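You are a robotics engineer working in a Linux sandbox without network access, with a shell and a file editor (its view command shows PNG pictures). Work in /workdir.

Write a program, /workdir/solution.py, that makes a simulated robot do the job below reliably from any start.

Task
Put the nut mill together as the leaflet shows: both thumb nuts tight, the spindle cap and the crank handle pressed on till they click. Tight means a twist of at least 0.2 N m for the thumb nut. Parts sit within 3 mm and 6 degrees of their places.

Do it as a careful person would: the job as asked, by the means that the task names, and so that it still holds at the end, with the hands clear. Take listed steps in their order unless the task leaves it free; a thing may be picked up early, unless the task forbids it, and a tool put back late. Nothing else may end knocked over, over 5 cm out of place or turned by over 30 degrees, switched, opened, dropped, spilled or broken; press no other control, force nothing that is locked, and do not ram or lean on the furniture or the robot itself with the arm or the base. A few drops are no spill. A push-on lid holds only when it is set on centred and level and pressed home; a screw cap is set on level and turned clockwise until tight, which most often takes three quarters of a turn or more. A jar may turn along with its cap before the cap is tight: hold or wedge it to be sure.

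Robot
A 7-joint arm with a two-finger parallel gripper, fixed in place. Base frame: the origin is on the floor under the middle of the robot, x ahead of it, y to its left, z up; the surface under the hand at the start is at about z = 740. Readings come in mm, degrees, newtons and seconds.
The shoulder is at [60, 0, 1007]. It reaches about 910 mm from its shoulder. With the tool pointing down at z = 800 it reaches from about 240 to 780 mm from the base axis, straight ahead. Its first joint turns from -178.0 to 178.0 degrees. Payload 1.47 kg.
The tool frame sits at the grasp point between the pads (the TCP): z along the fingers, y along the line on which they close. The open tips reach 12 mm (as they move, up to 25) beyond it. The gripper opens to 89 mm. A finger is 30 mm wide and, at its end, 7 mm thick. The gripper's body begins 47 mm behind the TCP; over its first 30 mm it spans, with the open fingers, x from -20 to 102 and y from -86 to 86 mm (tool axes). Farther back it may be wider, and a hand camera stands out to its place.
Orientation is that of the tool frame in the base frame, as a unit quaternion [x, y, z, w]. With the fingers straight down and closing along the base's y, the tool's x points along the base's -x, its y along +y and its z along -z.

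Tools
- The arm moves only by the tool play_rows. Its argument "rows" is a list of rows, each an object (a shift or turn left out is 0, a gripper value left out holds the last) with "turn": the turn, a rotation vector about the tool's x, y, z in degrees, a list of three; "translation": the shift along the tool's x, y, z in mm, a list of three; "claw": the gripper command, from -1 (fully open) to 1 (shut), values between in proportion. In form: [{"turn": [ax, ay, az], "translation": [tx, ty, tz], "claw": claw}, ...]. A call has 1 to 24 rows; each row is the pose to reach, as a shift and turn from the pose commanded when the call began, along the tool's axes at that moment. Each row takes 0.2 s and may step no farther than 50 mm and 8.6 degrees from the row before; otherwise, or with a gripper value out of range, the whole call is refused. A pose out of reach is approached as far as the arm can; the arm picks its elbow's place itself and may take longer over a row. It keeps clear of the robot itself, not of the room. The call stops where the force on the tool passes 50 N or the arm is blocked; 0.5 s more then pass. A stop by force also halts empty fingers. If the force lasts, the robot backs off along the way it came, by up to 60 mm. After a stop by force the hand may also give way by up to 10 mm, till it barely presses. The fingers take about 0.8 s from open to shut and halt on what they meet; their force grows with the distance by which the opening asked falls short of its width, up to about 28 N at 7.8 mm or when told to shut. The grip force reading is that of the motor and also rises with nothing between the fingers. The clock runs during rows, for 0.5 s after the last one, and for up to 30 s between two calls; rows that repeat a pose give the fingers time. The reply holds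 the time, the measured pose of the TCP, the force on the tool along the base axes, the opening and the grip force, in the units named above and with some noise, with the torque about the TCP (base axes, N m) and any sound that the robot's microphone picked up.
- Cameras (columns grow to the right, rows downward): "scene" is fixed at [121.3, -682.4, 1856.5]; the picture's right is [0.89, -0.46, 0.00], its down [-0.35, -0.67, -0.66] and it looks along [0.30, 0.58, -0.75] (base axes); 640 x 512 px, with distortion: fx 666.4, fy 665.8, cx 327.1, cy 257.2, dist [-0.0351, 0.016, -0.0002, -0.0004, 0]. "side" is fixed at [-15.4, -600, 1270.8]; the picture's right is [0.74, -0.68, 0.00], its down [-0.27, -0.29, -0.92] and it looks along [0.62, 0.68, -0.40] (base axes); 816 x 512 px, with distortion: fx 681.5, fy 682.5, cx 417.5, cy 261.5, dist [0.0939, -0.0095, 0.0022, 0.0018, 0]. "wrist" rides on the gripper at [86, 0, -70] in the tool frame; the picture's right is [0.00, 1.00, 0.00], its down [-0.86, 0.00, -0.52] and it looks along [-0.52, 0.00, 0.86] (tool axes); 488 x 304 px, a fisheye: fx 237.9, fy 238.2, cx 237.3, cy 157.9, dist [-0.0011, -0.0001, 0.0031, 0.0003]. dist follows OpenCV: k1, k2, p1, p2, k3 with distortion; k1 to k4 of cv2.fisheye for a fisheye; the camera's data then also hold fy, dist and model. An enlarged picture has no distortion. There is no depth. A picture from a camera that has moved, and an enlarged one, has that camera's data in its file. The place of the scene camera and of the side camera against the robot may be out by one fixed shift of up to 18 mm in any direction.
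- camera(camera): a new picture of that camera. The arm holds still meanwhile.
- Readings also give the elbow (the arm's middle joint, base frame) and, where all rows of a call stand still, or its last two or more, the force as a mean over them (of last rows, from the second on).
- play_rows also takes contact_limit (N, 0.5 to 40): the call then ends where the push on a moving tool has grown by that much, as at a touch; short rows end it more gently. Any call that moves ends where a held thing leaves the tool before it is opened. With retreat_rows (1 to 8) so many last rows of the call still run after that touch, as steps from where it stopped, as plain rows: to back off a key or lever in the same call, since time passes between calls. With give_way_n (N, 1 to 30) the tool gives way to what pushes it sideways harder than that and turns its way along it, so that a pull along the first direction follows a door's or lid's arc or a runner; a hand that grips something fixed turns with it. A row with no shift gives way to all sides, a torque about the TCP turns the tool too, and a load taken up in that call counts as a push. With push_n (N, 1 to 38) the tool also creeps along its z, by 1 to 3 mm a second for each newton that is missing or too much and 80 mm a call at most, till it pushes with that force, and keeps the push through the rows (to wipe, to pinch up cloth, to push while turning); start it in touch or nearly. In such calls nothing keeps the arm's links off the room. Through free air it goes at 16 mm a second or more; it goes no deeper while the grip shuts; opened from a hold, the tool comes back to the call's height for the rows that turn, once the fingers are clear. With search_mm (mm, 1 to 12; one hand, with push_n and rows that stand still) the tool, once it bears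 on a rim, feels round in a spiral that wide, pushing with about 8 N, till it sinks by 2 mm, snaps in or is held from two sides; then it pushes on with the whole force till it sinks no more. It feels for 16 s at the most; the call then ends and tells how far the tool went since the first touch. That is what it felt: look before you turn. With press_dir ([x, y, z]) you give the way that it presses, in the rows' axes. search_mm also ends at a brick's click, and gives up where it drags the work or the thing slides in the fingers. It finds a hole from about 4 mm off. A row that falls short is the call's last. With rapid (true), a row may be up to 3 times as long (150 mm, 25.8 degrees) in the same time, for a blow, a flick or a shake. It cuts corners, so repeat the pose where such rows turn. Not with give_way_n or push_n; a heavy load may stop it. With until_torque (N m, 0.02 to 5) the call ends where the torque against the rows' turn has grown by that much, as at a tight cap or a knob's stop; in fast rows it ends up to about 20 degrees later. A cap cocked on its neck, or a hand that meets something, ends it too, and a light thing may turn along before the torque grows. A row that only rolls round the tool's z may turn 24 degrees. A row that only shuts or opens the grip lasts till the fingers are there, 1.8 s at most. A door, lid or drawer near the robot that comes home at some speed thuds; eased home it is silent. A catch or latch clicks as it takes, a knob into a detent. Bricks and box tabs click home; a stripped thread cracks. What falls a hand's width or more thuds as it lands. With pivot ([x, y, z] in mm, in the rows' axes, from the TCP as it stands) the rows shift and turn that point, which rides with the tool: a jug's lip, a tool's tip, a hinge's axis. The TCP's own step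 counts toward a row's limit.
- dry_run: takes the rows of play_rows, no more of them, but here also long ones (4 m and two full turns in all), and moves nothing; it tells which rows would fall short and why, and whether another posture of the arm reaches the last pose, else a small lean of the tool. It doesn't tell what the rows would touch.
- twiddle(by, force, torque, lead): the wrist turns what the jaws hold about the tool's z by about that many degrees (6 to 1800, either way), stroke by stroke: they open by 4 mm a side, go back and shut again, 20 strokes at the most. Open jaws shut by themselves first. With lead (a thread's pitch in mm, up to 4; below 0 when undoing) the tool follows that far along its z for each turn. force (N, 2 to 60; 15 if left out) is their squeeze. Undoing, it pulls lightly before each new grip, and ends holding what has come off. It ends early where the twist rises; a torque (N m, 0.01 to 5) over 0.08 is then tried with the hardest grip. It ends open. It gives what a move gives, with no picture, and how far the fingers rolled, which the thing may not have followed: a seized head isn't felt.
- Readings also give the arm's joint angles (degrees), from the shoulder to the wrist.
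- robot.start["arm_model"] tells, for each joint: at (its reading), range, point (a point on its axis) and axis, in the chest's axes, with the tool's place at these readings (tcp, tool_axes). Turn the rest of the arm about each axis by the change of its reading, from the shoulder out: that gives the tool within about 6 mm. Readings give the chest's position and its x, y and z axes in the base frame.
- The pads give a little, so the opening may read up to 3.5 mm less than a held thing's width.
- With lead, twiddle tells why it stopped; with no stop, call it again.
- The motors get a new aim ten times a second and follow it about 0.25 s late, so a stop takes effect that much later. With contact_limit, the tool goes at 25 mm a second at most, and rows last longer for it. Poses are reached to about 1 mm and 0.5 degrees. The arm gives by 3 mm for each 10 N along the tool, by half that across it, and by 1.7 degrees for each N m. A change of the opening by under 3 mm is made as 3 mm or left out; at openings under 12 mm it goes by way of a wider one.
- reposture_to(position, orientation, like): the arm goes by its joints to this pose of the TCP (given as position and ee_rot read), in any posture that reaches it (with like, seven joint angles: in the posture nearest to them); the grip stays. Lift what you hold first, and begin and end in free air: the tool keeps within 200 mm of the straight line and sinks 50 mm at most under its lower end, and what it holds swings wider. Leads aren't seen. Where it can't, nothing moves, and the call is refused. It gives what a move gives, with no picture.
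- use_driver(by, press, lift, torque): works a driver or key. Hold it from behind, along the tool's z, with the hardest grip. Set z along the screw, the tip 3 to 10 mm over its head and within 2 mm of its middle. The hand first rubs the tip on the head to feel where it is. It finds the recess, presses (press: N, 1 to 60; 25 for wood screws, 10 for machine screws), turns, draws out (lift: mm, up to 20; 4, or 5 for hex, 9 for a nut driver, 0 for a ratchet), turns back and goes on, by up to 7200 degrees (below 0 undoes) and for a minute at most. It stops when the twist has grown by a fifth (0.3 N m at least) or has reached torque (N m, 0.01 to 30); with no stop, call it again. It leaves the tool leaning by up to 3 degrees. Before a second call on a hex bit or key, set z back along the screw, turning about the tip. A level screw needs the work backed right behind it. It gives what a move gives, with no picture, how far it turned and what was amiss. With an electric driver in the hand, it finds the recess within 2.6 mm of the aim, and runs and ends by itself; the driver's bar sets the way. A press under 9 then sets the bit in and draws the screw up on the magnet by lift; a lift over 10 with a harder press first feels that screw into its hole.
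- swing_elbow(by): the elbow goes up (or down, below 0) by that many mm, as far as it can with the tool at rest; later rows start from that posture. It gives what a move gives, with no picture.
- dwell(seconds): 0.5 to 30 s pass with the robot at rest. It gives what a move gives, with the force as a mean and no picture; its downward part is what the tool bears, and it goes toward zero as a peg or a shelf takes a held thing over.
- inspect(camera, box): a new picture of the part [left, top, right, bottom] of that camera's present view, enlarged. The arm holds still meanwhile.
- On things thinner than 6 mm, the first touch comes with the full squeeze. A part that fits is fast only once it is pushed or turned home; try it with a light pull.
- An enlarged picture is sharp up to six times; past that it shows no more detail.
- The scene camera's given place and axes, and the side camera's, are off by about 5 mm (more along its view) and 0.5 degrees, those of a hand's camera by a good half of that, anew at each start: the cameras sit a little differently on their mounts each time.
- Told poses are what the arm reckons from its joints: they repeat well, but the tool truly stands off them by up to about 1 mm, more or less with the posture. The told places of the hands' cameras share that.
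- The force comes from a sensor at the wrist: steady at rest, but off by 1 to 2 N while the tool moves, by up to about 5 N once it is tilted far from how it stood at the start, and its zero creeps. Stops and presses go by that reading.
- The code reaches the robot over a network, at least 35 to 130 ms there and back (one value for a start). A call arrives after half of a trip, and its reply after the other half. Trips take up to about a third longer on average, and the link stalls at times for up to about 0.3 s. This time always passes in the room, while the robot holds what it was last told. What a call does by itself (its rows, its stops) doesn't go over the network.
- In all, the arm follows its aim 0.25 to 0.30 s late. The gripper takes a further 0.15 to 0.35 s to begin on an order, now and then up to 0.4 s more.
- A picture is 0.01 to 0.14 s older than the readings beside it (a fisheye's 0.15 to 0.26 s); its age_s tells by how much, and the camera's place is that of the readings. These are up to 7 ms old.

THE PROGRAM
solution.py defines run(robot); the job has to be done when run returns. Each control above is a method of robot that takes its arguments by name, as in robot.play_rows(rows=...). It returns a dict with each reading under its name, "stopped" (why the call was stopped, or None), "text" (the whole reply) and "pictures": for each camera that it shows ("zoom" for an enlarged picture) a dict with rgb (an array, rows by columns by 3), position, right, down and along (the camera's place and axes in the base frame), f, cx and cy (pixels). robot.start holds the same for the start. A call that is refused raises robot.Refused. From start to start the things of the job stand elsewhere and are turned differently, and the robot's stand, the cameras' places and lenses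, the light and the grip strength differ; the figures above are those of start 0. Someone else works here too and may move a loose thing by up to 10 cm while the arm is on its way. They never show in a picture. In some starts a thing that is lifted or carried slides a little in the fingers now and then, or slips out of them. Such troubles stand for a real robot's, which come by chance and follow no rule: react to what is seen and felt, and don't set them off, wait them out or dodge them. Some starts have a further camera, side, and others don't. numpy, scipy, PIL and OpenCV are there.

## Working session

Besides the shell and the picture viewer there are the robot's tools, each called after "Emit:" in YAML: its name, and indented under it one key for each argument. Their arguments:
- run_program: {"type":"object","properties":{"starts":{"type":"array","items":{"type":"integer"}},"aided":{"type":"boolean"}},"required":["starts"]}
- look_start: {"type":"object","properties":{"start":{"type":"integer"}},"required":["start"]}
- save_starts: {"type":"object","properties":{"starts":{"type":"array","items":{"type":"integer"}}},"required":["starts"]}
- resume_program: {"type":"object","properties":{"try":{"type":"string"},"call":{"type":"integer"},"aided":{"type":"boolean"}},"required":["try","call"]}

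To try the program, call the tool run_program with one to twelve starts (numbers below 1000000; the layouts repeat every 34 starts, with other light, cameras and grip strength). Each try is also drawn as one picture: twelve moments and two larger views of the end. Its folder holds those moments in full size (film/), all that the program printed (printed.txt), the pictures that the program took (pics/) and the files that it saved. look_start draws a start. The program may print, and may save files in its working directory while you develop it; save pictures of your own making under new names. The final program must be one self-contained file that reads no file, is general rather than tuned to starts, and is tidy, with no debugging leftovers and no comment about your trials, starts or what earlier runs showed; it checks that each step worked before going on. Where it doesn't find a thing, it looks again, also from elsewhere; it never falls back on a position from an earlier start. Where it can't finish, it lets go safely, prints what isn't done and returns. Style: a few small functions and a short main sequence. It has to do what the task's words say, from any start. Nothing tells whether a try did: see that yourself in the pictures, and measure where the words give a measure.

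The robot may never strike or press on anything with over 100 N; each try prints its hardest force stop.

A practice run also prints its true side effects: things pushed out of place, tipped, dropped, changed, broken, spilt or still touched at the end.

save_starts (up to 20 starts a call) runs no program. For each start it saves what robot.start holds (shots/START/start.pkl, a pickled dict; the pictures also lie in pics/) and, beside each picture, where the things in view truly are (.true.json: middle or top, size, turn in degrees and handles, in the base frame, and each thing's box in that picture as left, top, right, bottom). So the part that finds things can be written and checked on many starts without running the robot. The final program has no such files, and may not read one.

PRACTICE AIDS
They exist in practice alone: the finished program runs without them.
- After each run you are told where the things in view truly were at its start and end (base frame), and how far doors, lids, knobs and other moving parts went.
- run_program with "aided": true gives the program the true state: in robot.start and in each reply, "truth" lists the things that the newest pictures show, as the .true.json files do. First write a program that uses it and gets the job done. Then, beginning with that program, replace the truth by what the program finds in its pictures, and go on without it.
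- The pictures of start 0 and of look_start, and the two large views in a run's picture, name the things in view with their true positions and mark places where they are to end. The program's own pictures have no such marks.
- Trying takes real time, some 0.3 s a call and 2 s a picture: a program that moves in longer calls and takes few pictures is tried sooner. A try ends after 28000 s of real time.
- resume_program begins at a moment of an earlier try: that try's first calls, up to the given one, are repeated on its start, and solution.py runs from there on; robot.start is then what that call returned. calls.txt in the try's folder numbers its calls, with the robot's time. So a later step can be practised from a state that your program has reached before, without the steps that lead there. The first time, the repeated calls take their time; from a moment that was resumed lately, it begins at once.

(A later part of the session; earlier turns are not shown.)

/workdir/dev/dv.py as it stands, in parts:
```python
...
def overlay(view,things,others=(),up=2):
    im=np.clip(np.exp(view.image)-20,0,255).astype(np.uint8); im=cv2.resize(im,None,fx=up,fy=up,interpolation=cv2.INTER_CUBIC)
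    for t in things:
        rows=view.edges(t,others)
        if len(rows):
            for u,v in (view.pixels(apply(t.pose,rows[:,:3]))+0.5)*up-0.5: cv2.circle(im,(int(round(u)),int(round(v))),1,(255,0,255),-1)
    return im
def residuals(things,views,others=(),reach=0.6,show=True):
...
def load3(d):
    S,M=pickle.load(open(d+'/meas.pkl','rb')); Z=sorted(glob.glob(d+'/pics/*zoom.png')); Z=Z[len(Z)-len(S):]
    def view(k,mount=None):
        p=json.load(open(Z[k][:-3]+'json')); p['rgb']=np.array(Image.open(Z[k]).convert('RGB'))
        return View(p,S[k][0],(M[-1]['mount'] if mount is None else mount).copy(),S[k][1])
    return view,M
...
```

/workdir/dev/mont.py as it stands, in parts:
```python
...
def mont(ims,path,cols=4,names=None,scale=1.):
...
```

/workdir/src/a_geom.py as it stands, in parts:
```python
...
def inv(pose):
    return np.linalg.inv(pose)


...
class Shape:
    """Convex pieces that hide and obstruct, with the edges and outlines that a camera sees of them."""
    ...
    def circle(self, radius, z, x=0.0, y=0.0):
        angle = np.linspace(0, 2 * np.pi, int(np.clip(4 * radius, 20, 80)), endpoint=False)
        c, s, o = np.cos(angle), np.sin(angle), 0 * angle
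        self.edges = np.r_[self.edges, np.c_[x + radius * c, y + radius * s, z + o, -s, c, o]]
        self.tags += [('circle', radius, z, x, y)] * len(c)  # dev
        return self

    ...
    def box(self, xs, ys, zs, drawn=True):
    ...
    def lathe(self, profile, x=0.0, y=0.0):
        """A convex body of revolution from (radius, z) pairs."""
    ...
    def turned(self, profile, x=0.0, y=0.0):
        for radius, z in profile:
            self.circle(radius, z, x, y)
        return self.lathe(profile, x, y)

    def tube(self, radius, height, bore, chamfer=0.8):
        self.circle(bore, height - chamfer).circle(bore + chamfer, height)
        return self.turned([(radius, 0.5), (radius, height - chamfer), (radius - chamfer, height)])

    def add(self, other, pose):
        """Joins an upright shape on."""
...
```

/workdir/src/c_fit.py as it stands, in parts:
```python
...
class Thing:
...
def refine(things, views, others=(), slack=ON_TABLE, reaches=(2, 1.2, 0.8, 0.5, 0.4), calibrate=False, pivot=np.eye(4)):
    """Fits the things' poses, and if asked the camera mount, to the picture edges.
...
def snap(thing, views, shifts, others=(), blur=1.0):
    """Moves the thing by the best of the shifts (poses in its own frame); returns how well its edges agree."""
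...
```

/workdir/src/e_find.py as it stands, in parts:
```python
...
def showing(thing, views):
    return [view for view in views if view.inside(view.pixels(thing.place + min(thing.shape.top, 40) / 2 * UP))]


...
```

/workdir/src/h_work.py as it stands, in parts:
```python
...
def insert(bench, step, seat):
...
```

View /workdir/runs/015_start9/film.png

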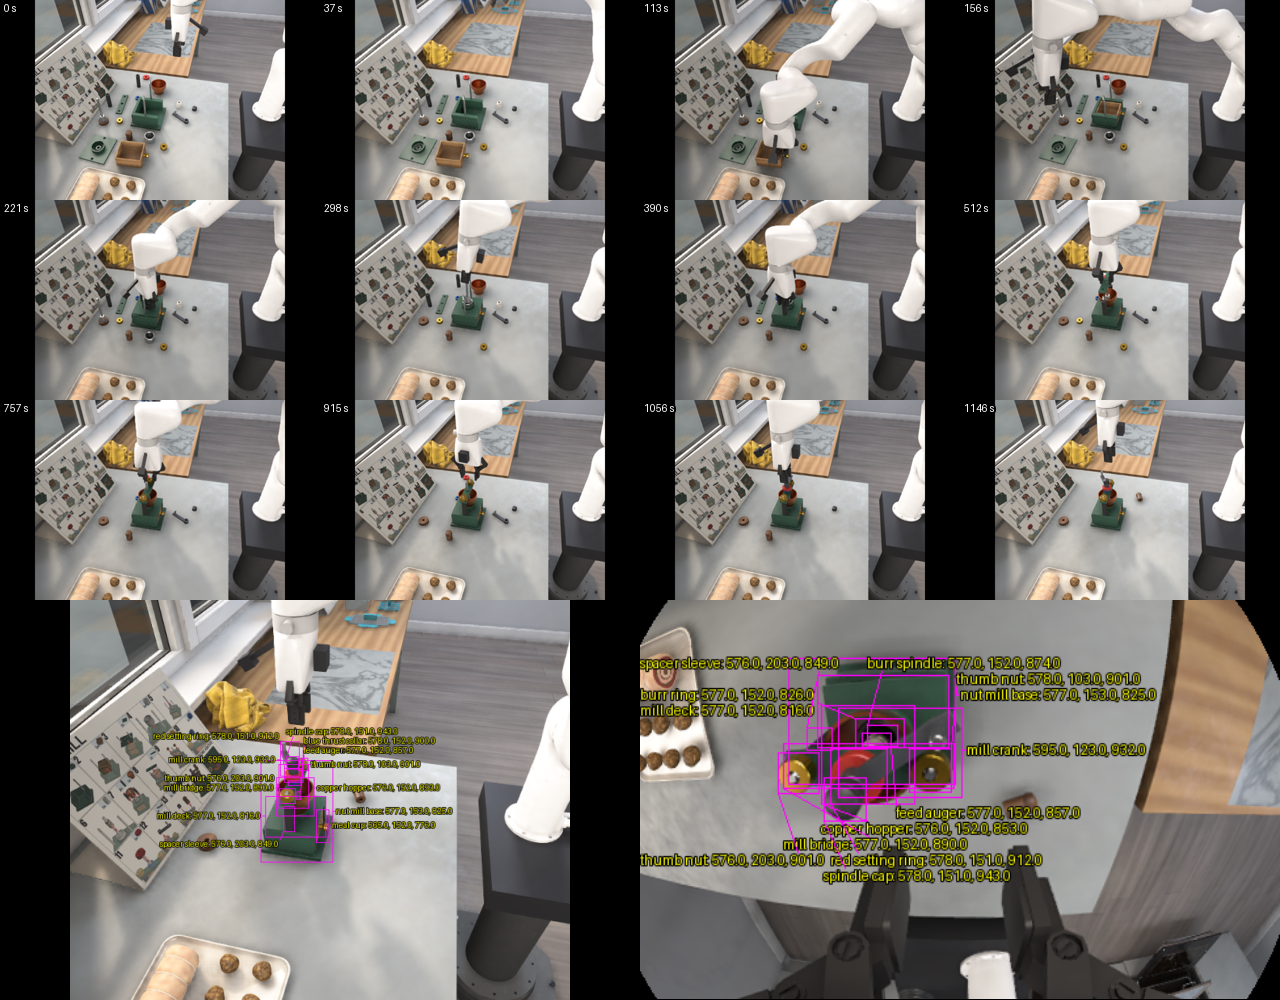

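```bash
cd /workdir; cat dev/mont.py; ls runs/015_start1/*.png | tail -40; grep -h "heard" runs/01[45]_start*/log.txt
```

```text
from PIL import Image, ImageDraw
import numpy as np
def mont(ims,path,cols=4,names=None,scale=1.):
    ims=[Image.fromarray(i) if isinstance(i,np.ndarray) else (Image.open(i).convert('RGB') if isinstance(i,str) else i) for i in ims]
    if scale!=1: ims=[i.resize((int(i.width*scale),int(i.height*scale)),Image.LANCZOS) for i in ims]
    w=max(i.width for i in ims); h=max(i.height for i in ims)
    im=Image.new('RGB',(w*min(cols,len(ims)),h*((len(ims)+cols-1)//cols))); d=ImageDraw.Draw(im)
    for k,i in enumerate(ims):
        im.paste(i,(k%cols*w,k//cols*h))
        if names: d.text((k%cols*w+3,k//cols*h+3),str(names[k]),fill=(255,0,255))
    im.save(path)
runs/015_start1/o414_base.png
runs/015_start1/o415_spindle_tip.png
runs/015_start1/o416_collar.png
runs/015_start1/o426_collar.png
runs/015_start1/o430_red_ring.png
runs/015_start1/o432_red_ring.png
runs/015_start1/o436_red_ring.png
runs/015_start1/o440_red_ring.png
runs/015_start1/o441_base.png
runs/015_start1/o443_base.png
runs/015_start1/o444_spindle_tip.png
runs/015_start1/o445_red_ring.png
runs/015_start1/o455_red_ring.png
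runs/015_start1/o459_crank.png
runs/015_start1/o461_crank.png
runs/015_start1/o465_crank.png
runs/015_start1/o470_crank.png
runs/015_start1/o471_base.png
runs/015_start1/o473_base.png
runs/015_start1/o474_spindle_tip.png
runs/015_start1/o475_crank.png
runs/015_start1/o485_crank.png
runs/015_start1/o489_cap.png
runs/015_start1/o491_cap.png
runs/015_start1/o495_cap.png
runs/015_start1/o499_cap.png
runs/015_start1/o500_base.png
runs/015_start1/o502_base.png
runs/015_start1/o503_spindle_tip.png
runs/015_start1/o504_cap.png
runs/015_start1/o515_cap.png
runs/015_start1/o519_handle.png
runs/015_start1/o521_handle.png
runs/015_start1/o525_handle.png
runs/015_start1/o529_handle.png
runs/015_start1/o530_base.png
runs/015_start1/o532_base.png
runs/015_start1/o533_pin_tip.png
runs/015_start1/o534_handle.png
runs/015_start1/o546_handle.png
[233]       > ['heard: thud', 'stopped in row 10: the held thing left the tool; the commanded pose is now the measured one'] [0.3 0.3 0.7] 0.00
[560]       > ['heard: snap'] [-4.7  1.  18.2] 21.60
[519]       > ['heard: snap'] [-4.2 -1.5 15.7] 22.00
[551]       > ['heard: thud'] [ 0.38 -0.12 -0.18] 38.50
```

```bash
cd /workdir; python3 -c "
import sys,glob; sys.path.insert(0,'dev')
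from mont import *
L=['runs/015_start1/o%s.png'%x for x in ('485_crank','499_cap','504_cap','515_cap','533_pin_tip','534_handle','546_handle')]+['runs/015_start9/o%s.png'%x for x in ('496_crank','542_pin_tip','543_handle')]+sorted(glob.glob('runs/015_start6/o*pin_tip.png'))+sorted(glob.glob('runs/015_start6/o*handle.png'))[-1:]
mont(L,'pics/m1.png',4,[l[8:] for l in L],0.8)
"; awk '/=== step 14/,0' runs/015_start6/log.txt | cut -c1-160
```

```text
[537] === step 14 t 1091.10
[537] plan cap 3.76 [-17.89 618.28 767.48   2.89   0.  ] [  1.08 593.95 959.48   6.86   0.  ]
[539]    see cap 0.88 0.97 d [-0.67  0.13  0.  ] turn [0. 0. 0.] err [0.7 0.2 0. ] t0
[541]    see cap 0.87 0.97 d [ 0.05 -0.53  0.  ] turn [ 0.  0. -0.] err [0.9 0.7 0. ] t0
[544]       feel False left [ 0.09  0.44 -0.58] f [-0.71  0.66  1.11] 32.00
[545]    see cap 0.84 0.96 d [ 0.26 -0.1  -0.  ] turn [ 0.  0. -0.] err [ 1.2  0.7 -0. ] t0
[546]    grasped 21.60 [-0.67  0.67  1.1 ]
[549]    see cap 0.72 0.99 d [-0.01 -0.23  0.06] turn [ 0.01 -0.01 -0.  ] err [1.  0.8 0.2] t0
[549]    see cap 0.74 0.99 d [-1.08 -0.21  1.06] turn [ 0.2   0.59 -0.  ] err [-0.1  0.6 -0.8] t0
[550]    see base 0.59 0.78 d [ 0.34 -0.15 -0.  ] turn [-0.   0.   0.1] err [1.2 1.3 0. ] t0
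[552]    see base 0.61 0.78 d [0.01 0.05 0.  ] turn [-0. -0.  0.] err [1.2 1.3 0. ] t0
[553]    see spindle tip 0.45 0.89 d [-0.11  1.32  0.  ] turn [-0. -0.  0.] 
[554]    see cap 0.73 0.99 d [-0.01  0.01 -0.05] turn [ 0.  0. -0.] err [0.9 0.8 0.5] t0
[554]    see cap 0.75 0.99 d [-0.99  0.06  0.85] turn [0.14 0.62 0.  ] err [-0.   0.6 -0.4] t0
[557]       feel False left [0.18 0.46 0.99] f [-0.33  0.78  3.79] 21.60
[559]       feel False left [0.58 0.46 4.39] f [-1.    0.67  8.29] 21.60
[559]    lowered to 2.89
[560]       > ['heard: snap'] [-4.7  1.  18.2] 21.60
[561]       feel False left [ 0.68  0.66 10.89] f [-4.7   0.91 18.17] 21.60
[561]    pressed 0.89  dict_keys(['stopped', 'text', 't', 'position', 'ee_rot', 'contact_force', 'mean force', 'torque', 'gripper_width', 'gripper_force', 'join
[565]    see cap 0.78 0.97 d [-0.37  0.8  -1.52] turn [ 0.03 -0.01  0.  ] err [-0.1  1.5 -0.5] t0
[565]    see cap 0.63 0.48 d [ 0.03  0.09 -2.56] turn [ 0.01 -0.   -0.  ] err [0.2 2.2 0.6] t0
[566] SEAT cap 0.78 0.63 [-0.57 -0.68  1.52] TRUE [  0.9   1.1 194. ] tilt 0 yaw 87.0
[567] === step 15 t 1133.00
[567] plan handle 2.24 [-15.08 723.38 777.35   0.08   0.  ] [ -5.48 588.63 961.35  -1.48   0.  ]
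[569]    see handle 0.70 0.60 d [-0.32 -0.55 -0.  ] turn [-0.  0.  0.] 
[571]    see handle 0.73 0.66 d [ 0.59  0.28 -0.  ] turn [-0.  0. -0.] 
[574]       feel False left [-0.2   0.92 -0.15] f [-0.37  0.9   1.14] 38.80
[575]    see handle 0.65 0.66 d [ 0.29 -0.09 -0.  ] turn [-0.  0.  0.] 
[576]    grasped 27.20 [-0.37  0.9   1.14]
[579]    see handle 0.47 0.71 d [-0.04 -0.13 -0.31] turn [ 0.26  0.1  -0.  ] 
[579]    see handle 0.50 0.84 d [-0.26 -0.11 -1.37] turn [0.47 2.18 0.  ] 
[580]    see base 0.64 0.83 d [-0.4   0.18  0.  ] turn [-0.    0.   -0.14] err [0.8 1.2 0. ] t0
[582]    see base 0.64 0.81 d [ 0.01 -0.15 -0.  ] turn [ 0.  0. -0.] err [0.8 1.3 0. ] t0
[583]    see pin tip 0.21 0.71 d [ 2.92 -2.09 -0.04] turn [0. 0. 0.] 
[584]    see handle 0.48 0.68 d [-0.02 -0.04  0.11] turn [-0.1   0.14  0.  ] 
[584]    see handle 0.51 0.85 d [-0.27 -0.   -0.98] turn [0.19 2.03 0.01] 
[587]       feel False left [0.27 0.47 0.4 ] f [-0.28  0.55  1.8 ] 27.20
[589]       feel False left [0.37 0.77 0.5 ] f [0.07 3.13 1.38] 27.20
[591]       feel False left [0.37 0.77 2.2 ] f [-0.22  3.18  4.69] 27.20
[591]    lowered to 0.70
[593]       feel False left [ 1.77 -0.13  5.6 ] f [-0.45  2.   10.4 ] 27.20
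[593]    pressed -4.40  dict_keys(['stopped', 'text', 't', 'position', 'ee_rot', 'contact_force', 'mean force', 'torque', 'gripper_width', 'gripper_force', 'joi
[597]    see handle 0.54 0.50 d [ 0.38 -0.69  1.82] turn [-0.04  0.05  0.  ] 
[597]    see handle 0.13 0.31 d [ 0.06  0.01 -7.03] turn [ 0.03 -0.   -0.  ] 
[598] SEAT handle 0.54 0.13 [ 0.57  0.57 -1.81] 
[599] DONE
```

View /workdir/pics/m1.png

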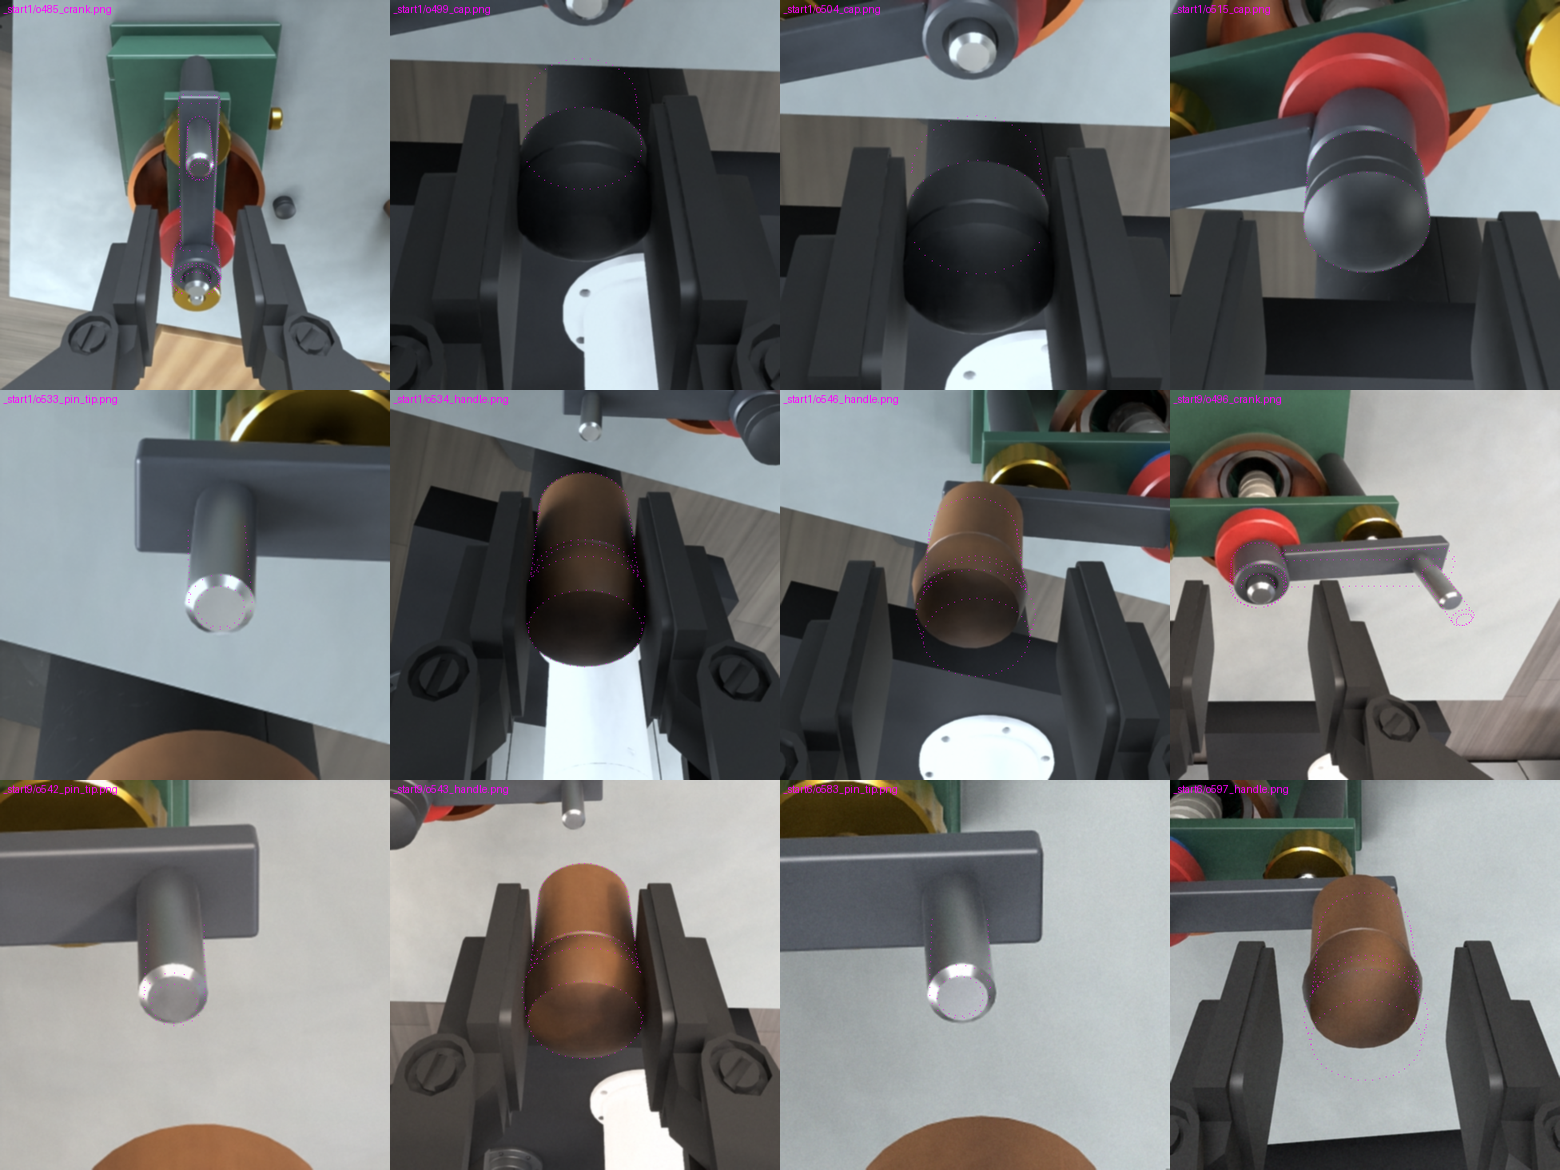

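```bash
cd /workdir; awk '/=== step 7/,0' runs/015_start2/log.txt | cut -c1-200; python3 -c "
import sys,glob; sys.path.insert(0,'dev')
from mont import *
L=sorted(glob.glob('runs/015_start2/o*.png'))[-8:]
mont(L,'pics/m1.png',4,[l[8:] for l in L],0.75)
"
```

```text
[263] === step 7 t 403.60
[263] plan hopper 7.35 [ -4.52 703.3  799.46   4.52   8.  ] [ 10.76 608.06 897.46   2.29   8.  ]
[265]    see hopper 0.92 0.92 d [-0.15  0.44 -0.02] turn [ 0. -0. -0.] err [-0.   0.1  0. ] t0
[267]    see hopper 0.90 0.89 d [-0.54  0.78 -0.08] turn [0. 0. 0.] err [-0.6 -0.7  0. ] t0
[270]       feel False left [-0.61 -0.   -0.06] f [ 0.26  0.13 -0.07] 87.90
[271]    see hopper 0.83 0.83 d [0.3  0.03 0.04] turn [ 0.  0. -0.] err [-0.3 -0.7  0. ] t0
[272]    grasped 74.80 [0.29 0.23 0.01]
[275]    see hopper 0.80 0.85 d [-0.01  0.45 -0.36] turn [0.22 0.16 0.03] err [-0.4 -0.4  0.7] t0
[275]    see hopper 0.81 0.84 d [ 0.26  0.4  -0.49] turn [0.27 0.05 0.03] err [-0.2 -0.3  0.8] t0
[276]    see base 0.61 0.76 d [-0.18 -0.32 -0.02] turn [-0.    0.   -0.01] err [ 0.2  0.5 -0. ] t0
[278]    see base 0.62 0.75 d [ 0.44 -0.43  0.06] turn [0.   0.   0.02] err [ 0.5  1.1 -0. ] t0
[279]    see hopper 0.79 0.84 d [ 0.03 -0.07 -0.03] turn [ 0.08  0.02 -0.  ] err [-0.3 -0.4  1. ] t0
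[279]    see hopper 0.79 0.86 d [ 0.32 -0.1  -0.15] turn [ 0.1  -0.13 -0.  ] err [-0.1 -0.3  1.2] t0
[282]       feel False left [-0.68 -0.11  0.19] f [ 0.24  0.16 -1.15] 74.80
[284]       feel False left [-0.48  0.09 -0.11] f [ 0.16  0.11 -1.1 ] 74.80
[286]       feel False left [-1.18 -0.01 -0.41] f [ 0.28  0.   -1.01] 74.80
[286]    lowered to 10.59
[289]    see hopper 0.85 0.93 d [ 0.58 -0.54 -0.21] turn [ 0.    0.06 -0.  ] err [-0.1 -0.3  0.3] t0
[289]    see hopper 0.42 0.39 d [ 0.51  0.01 -3.56] turn [ 0.   -0.01 -0.  ] err [-0.5 -0.9  3.6] t0
[290] SEAT hopper 0.85 0.42 [0.55 0.54 0.29] TRUE [ 0.9  2.  87. ] tilt 0 yaw 25.0
[291] === step 8 t 447.60
[291] plan bridge 18.33 [  5.52 708.21 770.68  89.29  38.  ] [ 12.12 552.35 916.68 -14.07  38.  ]
[293]    see bridge 0.78 0.96 d [-1.16 -0.57 -0.91] turn [-0.   -0.   -0.32] err [-0.3 -1.   0. ] t0
[295]    see bridge 0.84 0.97 d [0.13 0.75 0.1 ] turn [-0.   -0.    0.13] err [ 0.5 -0.8  0. ] t0
[298]       feel False left [-0.82 -0.08  0.12] f [-0.05  0.15  0.18] 40.30
[299]    see bridge 0.79 0.96 d [ 0.14 -0.01  0.11] turn [-0.   -0.    0.03] err [ 0.4 -0.6  0. ] t0
[300]    grasped 28.10 [-0.05  0.17  0.17]
[303]    see bridge 0.14 0.40 d [-0.63  0.02  0.69] turn [0.   0.13 0.14] err [24.1 -0.3 94.7] t56
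[303]    see bridge 0.19 0.37 d [-4.06 -0.03  3.66] turn [ 0.01 11.33  0.49] err [23.2 -0.3 90.2] t56
[304] MISHAP the bridge is not seen in the fingers True hand at [-57.05   0.61 270.3 ] TRUE [-24.1   1.2 144. ] tilt 56 yaw -180.0
[304] FAILED the bridge is not seen in the fingers
```

View /workdir/pics/m1.png

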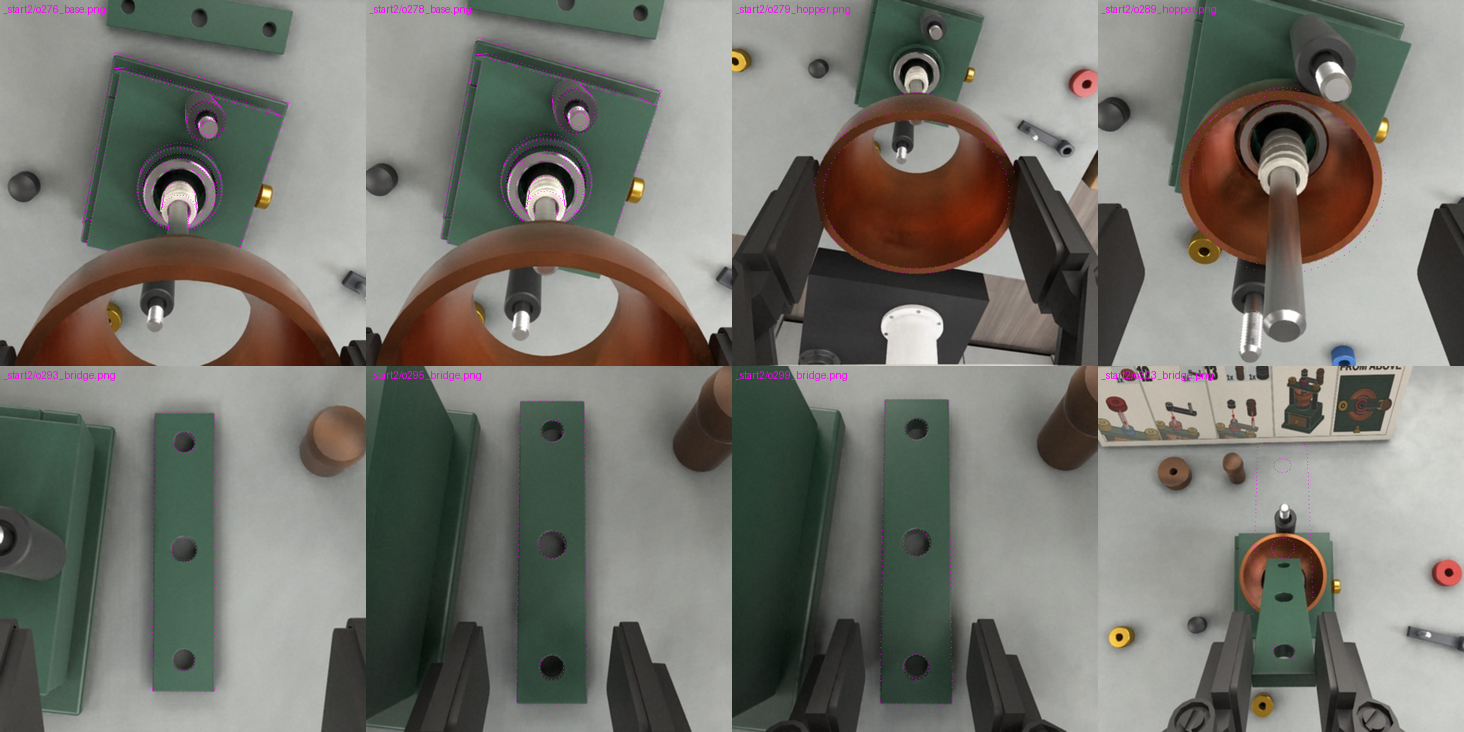

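```bash
cd /workdir; cat > dev/t_x.py <<'E'
from dv import *
for kind in ('crank','cap','handle'):
    V=[];T=[]
    class W:pass
    out=[]
    allv=[]
    for r in ('015_start1','015_start6','015_start9'):
        view,M=load3('runs/'+r)
        ms=[m for m in M if m['kind']==kind]
        seen=set()
        for m in ms:
            if m['shot'] in seen: continue
            seen.add(m['shot'])
            if len(seen)>4: break
            if r.endswith('1') and kind=='cap' and len(seen)==4: continue
            v=view(m['shot']); t=Thing(kind,m['after'])
            # express the view in the thing's frame
            v.tool=inv(t.pose)@v.tool; allv.append(v)
    t=Thing(kind,np.eye(4))
    print(kind,len(allv)); residuals([t],allv,reach=0.8)
    if kind!='crank': mont([overlay(v,[t],up=1) for v in allv[:12]],'pics/m_%s.png'%kind,4,scale=0.75)
E
cd dev; cd ..; PYTHONPATH=dev python3 dev/t_x.py
```

```text
Traceback (most recent call last):
  File "/workdir/dev/t_x.py", line 1, in <module>
    from dv import *
  File "/workdir/dev/dv.py", line 5, in <module>
    for f in sorted(glob.glob('/workdir/src/[a-y]_*.py')): exec(compile(open(f).read(),f,'exec'))
                                                           ~~~~^^^^^^^^^^^^^^^^^^^^^^^^^^^^^^^^^^
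  File "/workdir/src/a_geom.py", line 6, in <module>
    import cv2
ModuleNotFoundError: No module named 'cv2'
```

```bash
cd /workdir; echo "PP=$PYTHONPATH"; which -a python python3; python3 dev/t_x.py
```

```text
/bin/python
/bin/python3
crank 12
('crank', ('circle', 6.2, 15, 0.0, 0.0)) n 288 w 0.94 dr -0.10 dz 0.20 mad 0.12
('crank', ('circle', 10.5, 0.5, 0.0, 0.0)) n 197 w 0.91 dr -0.15 dz -1.10 mad 0.09
('crank', ('circle', 10.5, 14.2, 0.0, 0.0)) n 457 w 0.95 dr 0.05 dz 0.00 mad 0.07
('crank', ('circle', 9.7, 15, 0.0, 0.0)) n 429 w 0.94 dr 0.07 dz 0.08 mad 0.11
('crank', ('line', (10.0, -6.5, 0.0), (76.0, -6.5, 0.0))) n 29 w 0.91 dr 0.35 dz -0.01 mad 0.09
('crank', ('line', (10.0, -6.5, 7.0), (10.0, 6.5, 7.0))) n 30 w 0.77 dr 0.09 dz -0.06 mad 0.22
('crank', ('line', (10.0, -6.5, 7.0), (76.0, -6.5, 7.0))) n 238 w 0.96 dr 0.17 dz -0.30 mad 0.16
('crank', ('line', (10.0, 6.5, 0.0), (10.0, 6.5, 7.0))) n 20 w 0.87 dr -0.09 dz 0.00 mad 0.19
('crank', ('line', (10.0, 6.5, 0.0), (76.0, 6.5, 0.0))) n 242 w 0.96 dr 0.16 dz 0.10 mad 0.18
('crank', ('line', (10.0, 6.5, 7.0), (76.0, 6.5, 7.0))) n 275 w 0.95 dr 0.03 dz -0.16 mad 0.20
('crank', ('line', (76.0, -6.5, 0.0), (76.0, 6.5, 0.0))) n 20 w 0.51 dr 0.00 dz -1.08 mad 0.19
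('crank', ('line', (76.0, -6.5, 7.0), (76.0, 6.5, 7.0))) n 52 w 0.84 dr -0.03 dz -0.36 mad 0.15
('crank', ('line', (76.0, 6.5, 0.0), (76.0, 6.5, 7.0))) n 24 w 0.99 dr -0.33 dz 0.00 mad 0.22
('crank', ('circle', 3.6, 7, 68.0, 0.0)) n 148 w 0.50 dr 0.13 dz 0.55 mad 0.40
('crank', ('circle', 3.6, 32, 68.0, 0.0)) n 234 w 0.46 dr 0.07 dz -0.13 mad 0.34
('crank', ('circle', 2.6, 33, 68.0, 0.0)) n 240 w 0.43 dr -0.04 dz 0.01 mad 0.35
('crank', ('cone', 0.0, 0.0, 10.5, 0.5, 10.5, 14.2)) n 138 w 0.90 dr -0.13 dz 0.00 mad 0.15
('crank', ('cone', 68.0, 0.0, 3.6, 7, 3.6, 32)) n 384 w 0.60 dr 0.06 dz 0.00 mad 0.33
('crank', ('line', (10.0, -6.5, 0.0), (10.0, 6.5, 0.0))) n 16 w 0.92 dr 0.11 dz 0.24 mad 0.22
cap 11
('cap', ('circle', 11, 0, 0.0, 0.0)) n 242 w 0.97 dr -0.03 dz 0.12 mad 0.04
('cap', ('circle', 11, 13.5, 0.0, 0.0)) n 461 w 0.95 dr -0.00 dz -0.05 mad 0.04
('cap', ('cone', 0.0, 0.0, 11, 0, 11, 13.5)) n 162 w 0.95 dr -0.03 dz -0.00 mad 0.07
handle 12
('handle', ('circle', 12.3, 0, 0.0, 0.0)) n 310 w 0.94 dr -0.02 dz 1.25 mad 0.10
('handle', ('circle', 12.3, 26.5, 0.0, 0.0)) n 259 w 0.87 dr 0.11 dz 0.24 mad 0.13
('handle', ('circle', 13.5, 33, 0.0, 0.0)) n 434 w 0.78 dr 0.28 dz 0.16 mad 0.20
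('handle', ('circle', 11.5, 40, 0.0, 0.0)) n 552 w 0.92 dr 0.36 dz 0.35 mad 0.17
('handle', ('cone', 0.0, 0.0, 12.3, 0, 12.3, 26.5)) n 360 w 0.93 dr 0.00 dz -0.00 mad 0.07
('handle', ('circle', 11.5, 27, 0.0, 0.0)) n 166 w 0.87 dr 0.36 dz -0.17 mad 0.14
('handle', ('cone', 0.0, 0.0, 11.5, 27, 13.5, 33)) n 72 w 0.89 dr 0.31 dz -0.04 mad 0.17
('handle', ('cone', 0.0, 0.0, 13.5, 33, 11.5, 40)) n 63 w 0.97 dr 0.37 dz 0.04 mad 0.19
```

```bash
cd /workdir; cat > dev/t_x.py <<'E'
from dv import *
allv=[]
for r in ('015_start1','015_start6','015_start9'):
    view,M=load3('runs/'+r)
    ms=[m for m in M if m['kind']=='crank']
    seen=set()
    for m in ms:
        if m['shot'] in seen: continue
        seen.add(m['shot'])
        if len(seen)>3: break
        v=view(m['shot']); t=Thing('crank',m['after'],Shape().tube(10.5, 15, 5.4).box((10, 76), (-6.5, 6.5), (0, 7)))
        refine([t],[v])
        v.tool=inv(t.pose)@v.tool; allv.append(v)
res=[]
for x in np.arange(66,70.1,0.5):
  for r in (3.5,4,4.5):
    for h in (32,33,34):
        t=Thing('crank',np.eye(4),Shape().turned([(r,7),(r,h-1.2),(r-1.2,h)],x))
        res.append((snap(t,allv,np.eye(4)[None],(),0.4),x,r,h))
print(np.array(sorted(res)[::-1][:6]))
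_,x,r,h=max(res)
t=Thing('crank',np.eye(4),Shape().tube(10.5, 15, 5.4).box((10, 76), (-6.5, 6.5), (0, 7)).turned([(r,7),(r,h-1.2),(r-1.2,h)],x))
residuals([t],allv,reach=0.6)
mont([overlay(v,[t],up=1) for v in allv[1::3]+allv[2::3]],'pics/m1.png',3)
E
python3 dev/t_x.py | grep -v line
```

```text
[[ 0.21 66.    4.5  34.  ]
 [ 0.2  66.    4.5  33.  ]
 [ 0.2  66.    4.   34.  ]
 [ 0.19 66.    4.5  32.  ]
 [ 0.19 66.    4.   33.  ]
 [ 0.18 66.5   4.   34.  ]]
('crank', ('circle', 6.2, 15, 0.0, 0.0)) n 216 w 0.92 dr -0.09 dz 0.22 mad 0.08
('crank', ('circle', 10.5, 0.5, 0.0, 0.0)) n 162 w 0.89 dr -0.14 dz -1.14 mad 0.08
('crank', ('circle', 10.5, 14.2, 0.0, 0.0)) n 378 w 0.94 dr 0.05 dz -0.01 mad 0.05
('crank', ('circle', 9.7, 15, 0.0, 0.0)) n 342 w 0.91 dr 0.05 dz 0.08 mad 0.09
('crank', ('circle', 4.5, 7, np.float64(66.0), 0.0)) n 106 w 0.52 dr -0.22 dz 0.27 mad 0.28
('crank', ('circle', 4.5, 32.8, np.float64(66.0), 0.0)) n 175 w 0.59 dr -0.06 dz -0.07 mad 0.26
('crank', ('circle', 3.3, 34, np.float64(66.0), 0.0)) n 180 w 0.51 dr -0.01 dz -0.21 mad 0.37
('crank', ('cone', 0.0, 0.0, 10.5, 0.5, 10.5, 14.2)) n 138 w 0.90 dr -0.11 dz 0.00 mad 0.13
('crank', ('cone', np.float64(66.0), 0.0, 4.5, 7, 4.5, 32.8)) n 306 w 0.64 dr -0.13 dz 0.00 mad 0.26
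```

View /workdir/pics/m1.png

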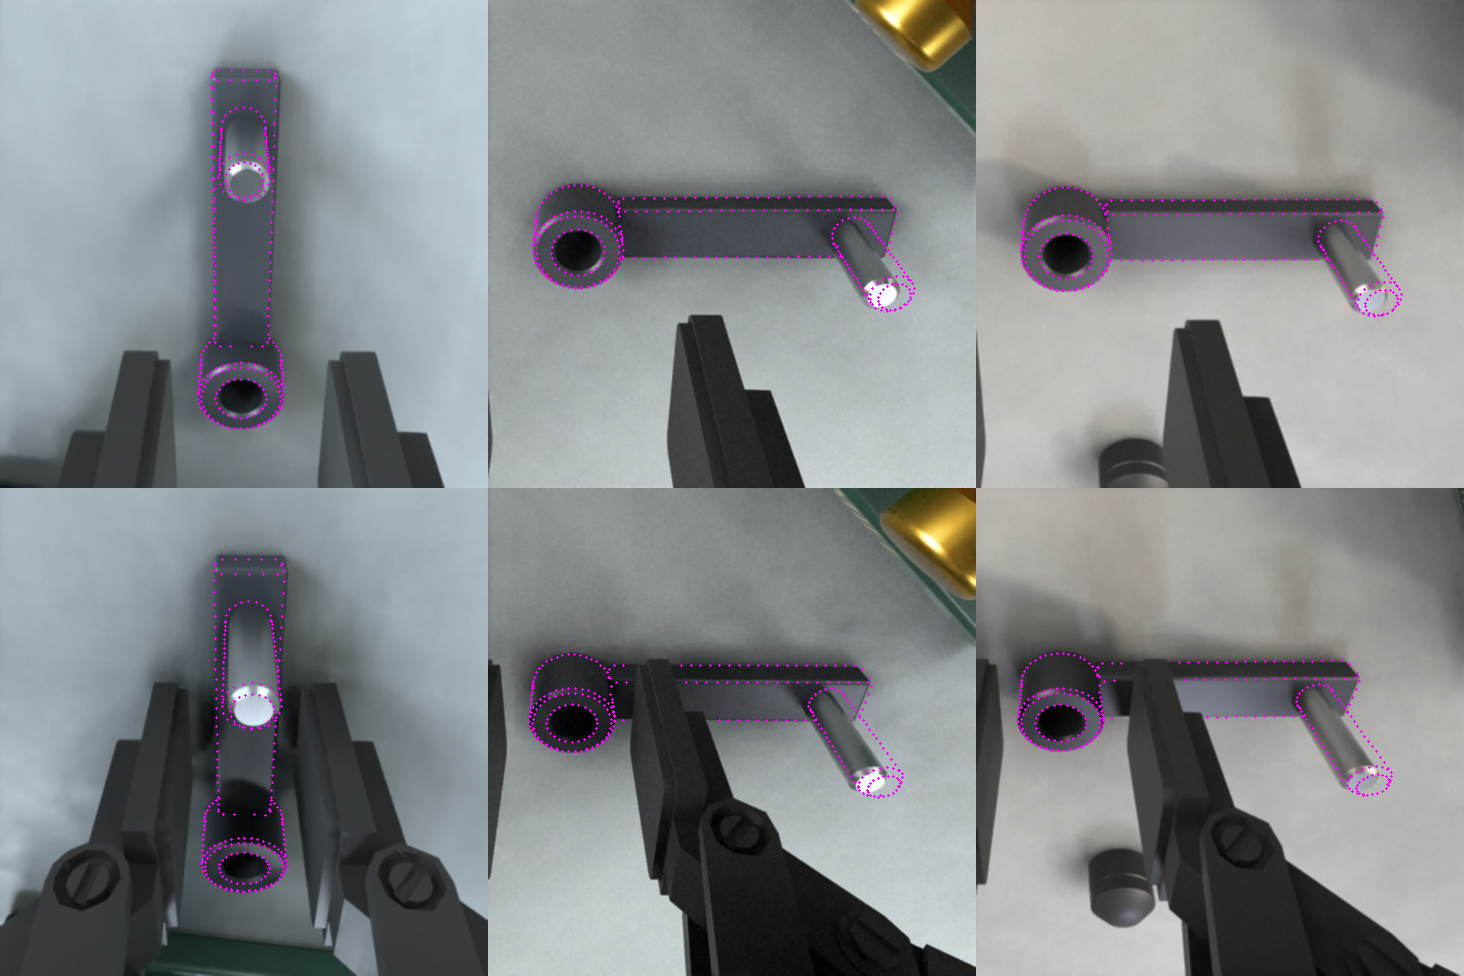

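```bash
cd /workdir; sed -i 's/np.arange(66,70.1,0.5)/np.arange(63,66.1,0.5)/; s/for r in (3.5,4,4.5)/for r in (3.6,3.8,4,4.2)/' dev/t_x.py; python3 dev/t_x.py | grep -v line
cat > dev/t_y.py <<'E'
from dv import *
ims=[]
for kind in ('cap','handle'):
  for r in ('015_start1','015_start6','015_start9'):
    view,M=load3('runs/'+r)
    ms=[m for m in M if m['kind']==kind]
    m=ms[1]; v=view(m['shot']); ims.append(overlay(v,[Thing(kind,m['after'])],up=1))
mont(ims,'pics/m1.png',3)
E
python3 dev/t_y.py
```

```text
[[ 0.45 64.    4.   33.  ]
 [ 0.44 64.    3.8  33.  ]
 [ 0.42 64.    4.2  33.  ]
 [ 0.4  64.    4.   34.  ]
 [ 0.39 64.    3.6  33.  ]
 [ 0.39 63.5   3.8  33.  ]]
('crank', ('circle', 6.2, 15, 0.0, 0.0)) n 216 w 0.92 dr -0.09 dz 0.22 mad 0.08
('crank', ('circle', 10.5, 0.5, 0.0, 0.0)) n 162 w 0.89 dr -0.14 dz -1.14 mad 0.08
('crank', ('circle', 10.5, 14.2, 0.0, 0.0)) n 378 w 0.94 dr 0.05 dz -0.01 mad 0.05
('crank', ('circle', 9.7, 15, 0.0, 0.0)) n 342 w 0.91 dr 0.05 dz 0.08 mad 0.09
('crank', ('circle', 4, 7, np.float64(64.0), 0.0)) n 114 w 0.77 dr 0.03 dz 0.25 mad 0.22
('crank', ('circle', 4, 31.8, np.float64(64.0), 0.0)) n 175 w 0.88 dr -0.10 dz 0.26 mad 0.25
('crank', ('circle', 2.8, 33, np.float64(64.0), 0.0)) n 180 w 0.82 dr 0.15 dz 0.19 mad 0.16
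('crank', ('cone', 0.0, 0.0, 10.5, 0.5, 10.5, 14.2)) n 138 w 0.90 dr -0.11 dz 0.00 mad 0.13
('crank', ('cone', np.float64(64.0), 0.0, 4, 7, 4, 31.8)) n 288 w 0.92 dr -0.15 dz 0.00 mad 0.22
```

View /workdir/pics/m1.png

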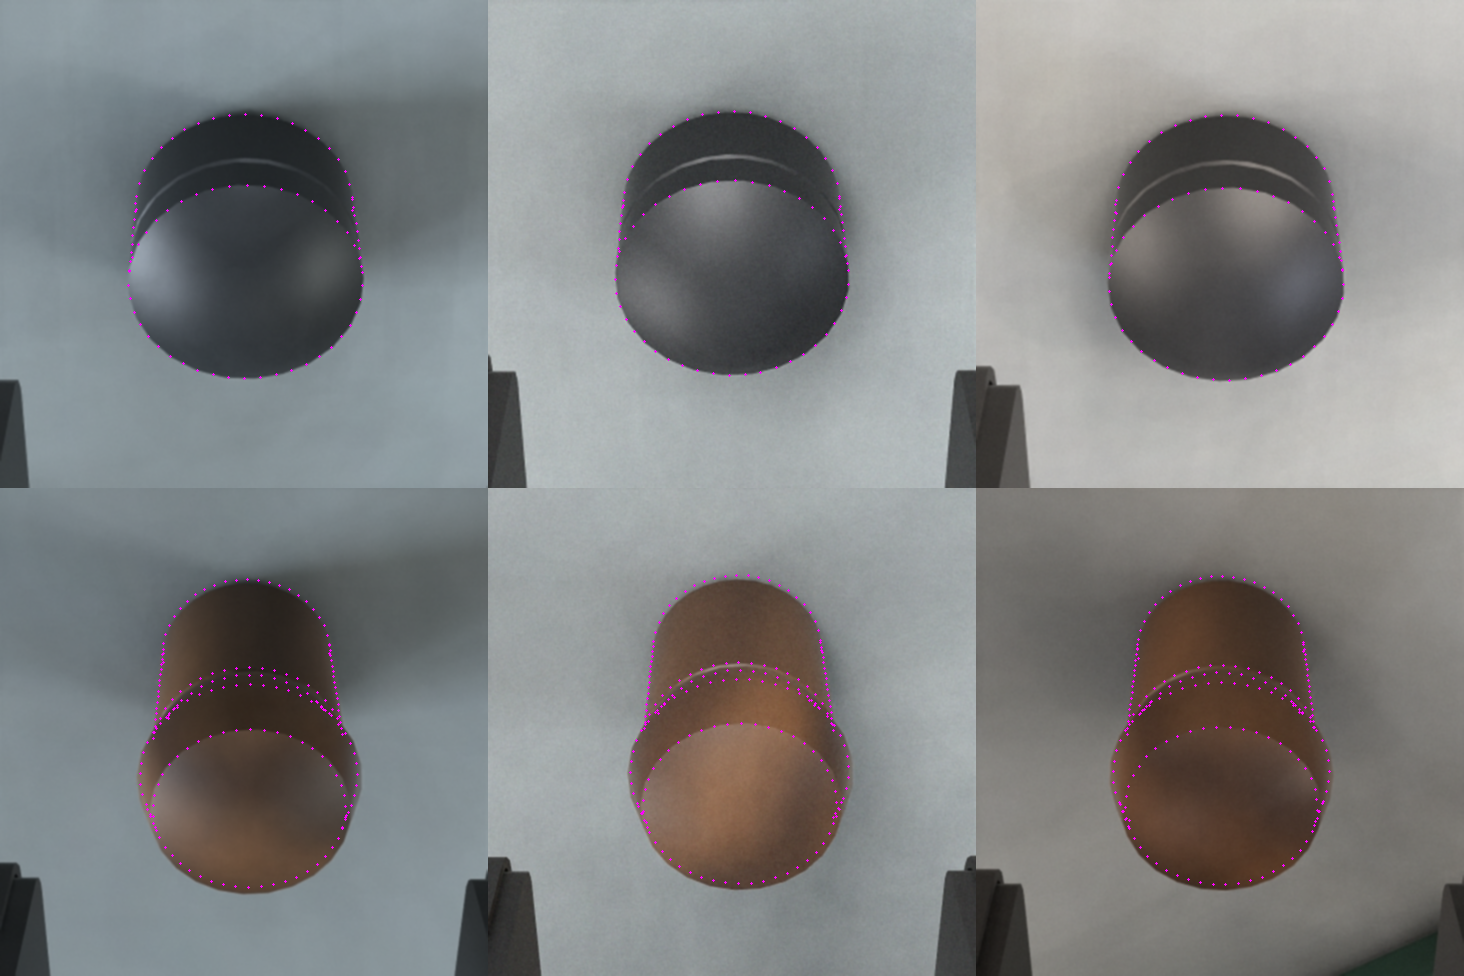

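```bash
cd /workdir; cat > dev/t_y.py <<'E'
from dv import *
from scipy.optimize import minimize
def groups(kind):
  G=[]
  for r in ('015_start1','015_start6','015_start9'):
    view,M=load3('runs/'+r)
    ms=[m for m in M if m['kind']==kind]
    V=[view(m['shot']) for m in ms[:3]]
    t=Thing(kind,ms[2]['after'])
    sv=[view(k) for k in range(36)]
    G.append((t,V,showing(t,sv)))
  return G
def handle(p):
    r,h,r1,z1,r2,z2,r3,z3=p
    return Shape().turned([(r,0.5),(r,h)]).lathe([(r1,z1),(r2,z2)]).turned([(r2,z2),(r3,z3)]).lathe([(r3,z3),(4,z3+3)])
G=groups('handle')
p=np.array([12.3,26.5,11.8,27,13.8,33,11.9,40.3])
for it in range(4):
    sh=handle(p); allv=[]
    import copy
    for t,V,sv in G:
        t.shape=sh; refine([t],V+sv)
        for v in V+sv:
            w=copy.copy(v); w.tool=inv(t.pose)@v.tool; allv.append(w)
    print(p,len(allv)); residuals([Thing('handle',np.eye(4),sh)],allv,reach=0.6)
    break
G=groups('cap')
sh=Shape().circle(11,8.6).turned([(11, 0), (11, 13.5)]).lathe([(11, 13.5), (3, 18)]); allv=[]
for t,V,sv in G:
    t.shape=sh; refine([t],V+sv)
    for v in V:
        w=copy.copy(v); w.tool=inv(t.pose)@v.tool; allv.append(w)
residuals([Thing('cap',np.eye(4),sh)],allv,reach=0.8)
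E
python3 dev/t_y.py
```

```text
[12.3 26.5 11.8 27.  13.8 33.  11.9 40.3] 33
('handle', ('circle', np.float64(12.3), 0.5, 0.0, 0.0)) n 853 w 0.95 dr -0.07 dz -0.34 mad 0.35
('handle', ('circle', np.float64(12.3), np.float64(26.5), 0.0, 0.0)) n 628 w 0.88 dr 0.21 dz 0.28 mad 0.45
('handle', ('circle', np.float64(13.8), np.float64(33.0), 0.0, 0.0)) n 1261 w 0.85 dr 0.04 dz -0.22 mad 0.37
('handle', ('circle', np.float64(11.9), np.float64(40.3), 0.0, 0.0)) n 1378 w 0.93 dr 0.02 dz -0.49 mad 0.38
('handle', ('cone', 0.0, 0.0, np.float64(12.3), 0.5, np.float64(12.3), np.float64(26.5))) n 878 w 0.96 dr 0.06 dz -0.00 mad 0.32
('handle', ('cone', 0.0, 0.0, np.float64(13.8), np.float64(33.0), np.float64(11.9), np.float64(40.3))) n 195 w 0.94 dr 0.06 dz 0.00 mad 0.32
('handle', ('cone', 0.0, 0.0, np.float64(11.8), np.float64(27.0), np.float64(13.8), np.float64(33.0))) n 196 w 0.90 dr 0.23 dz -0.03 mad 0.41
('cap', ('circle', 11, 8.6, 0.0, 0.0)) n 217 w 0.88 dr -0.00 dz 0.19 mad 0.20
('cap', ('circle', 11, 0, 0.0, 0.0)) n 208 w 0.94 dr -0.07 dz 0.22 mad 0.16
('cap', ('circle', 11, 13.5, 0.0, 0.0)) n 396 w 0.94 dr 0.02 dz 0.14 mad 0.18
('cap', ('cone', 0.0, 0.0, 11, 0, 11, 13.5)) n 162 w 0.94 dr -0.06 dz 0.00 mad 0.20
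```

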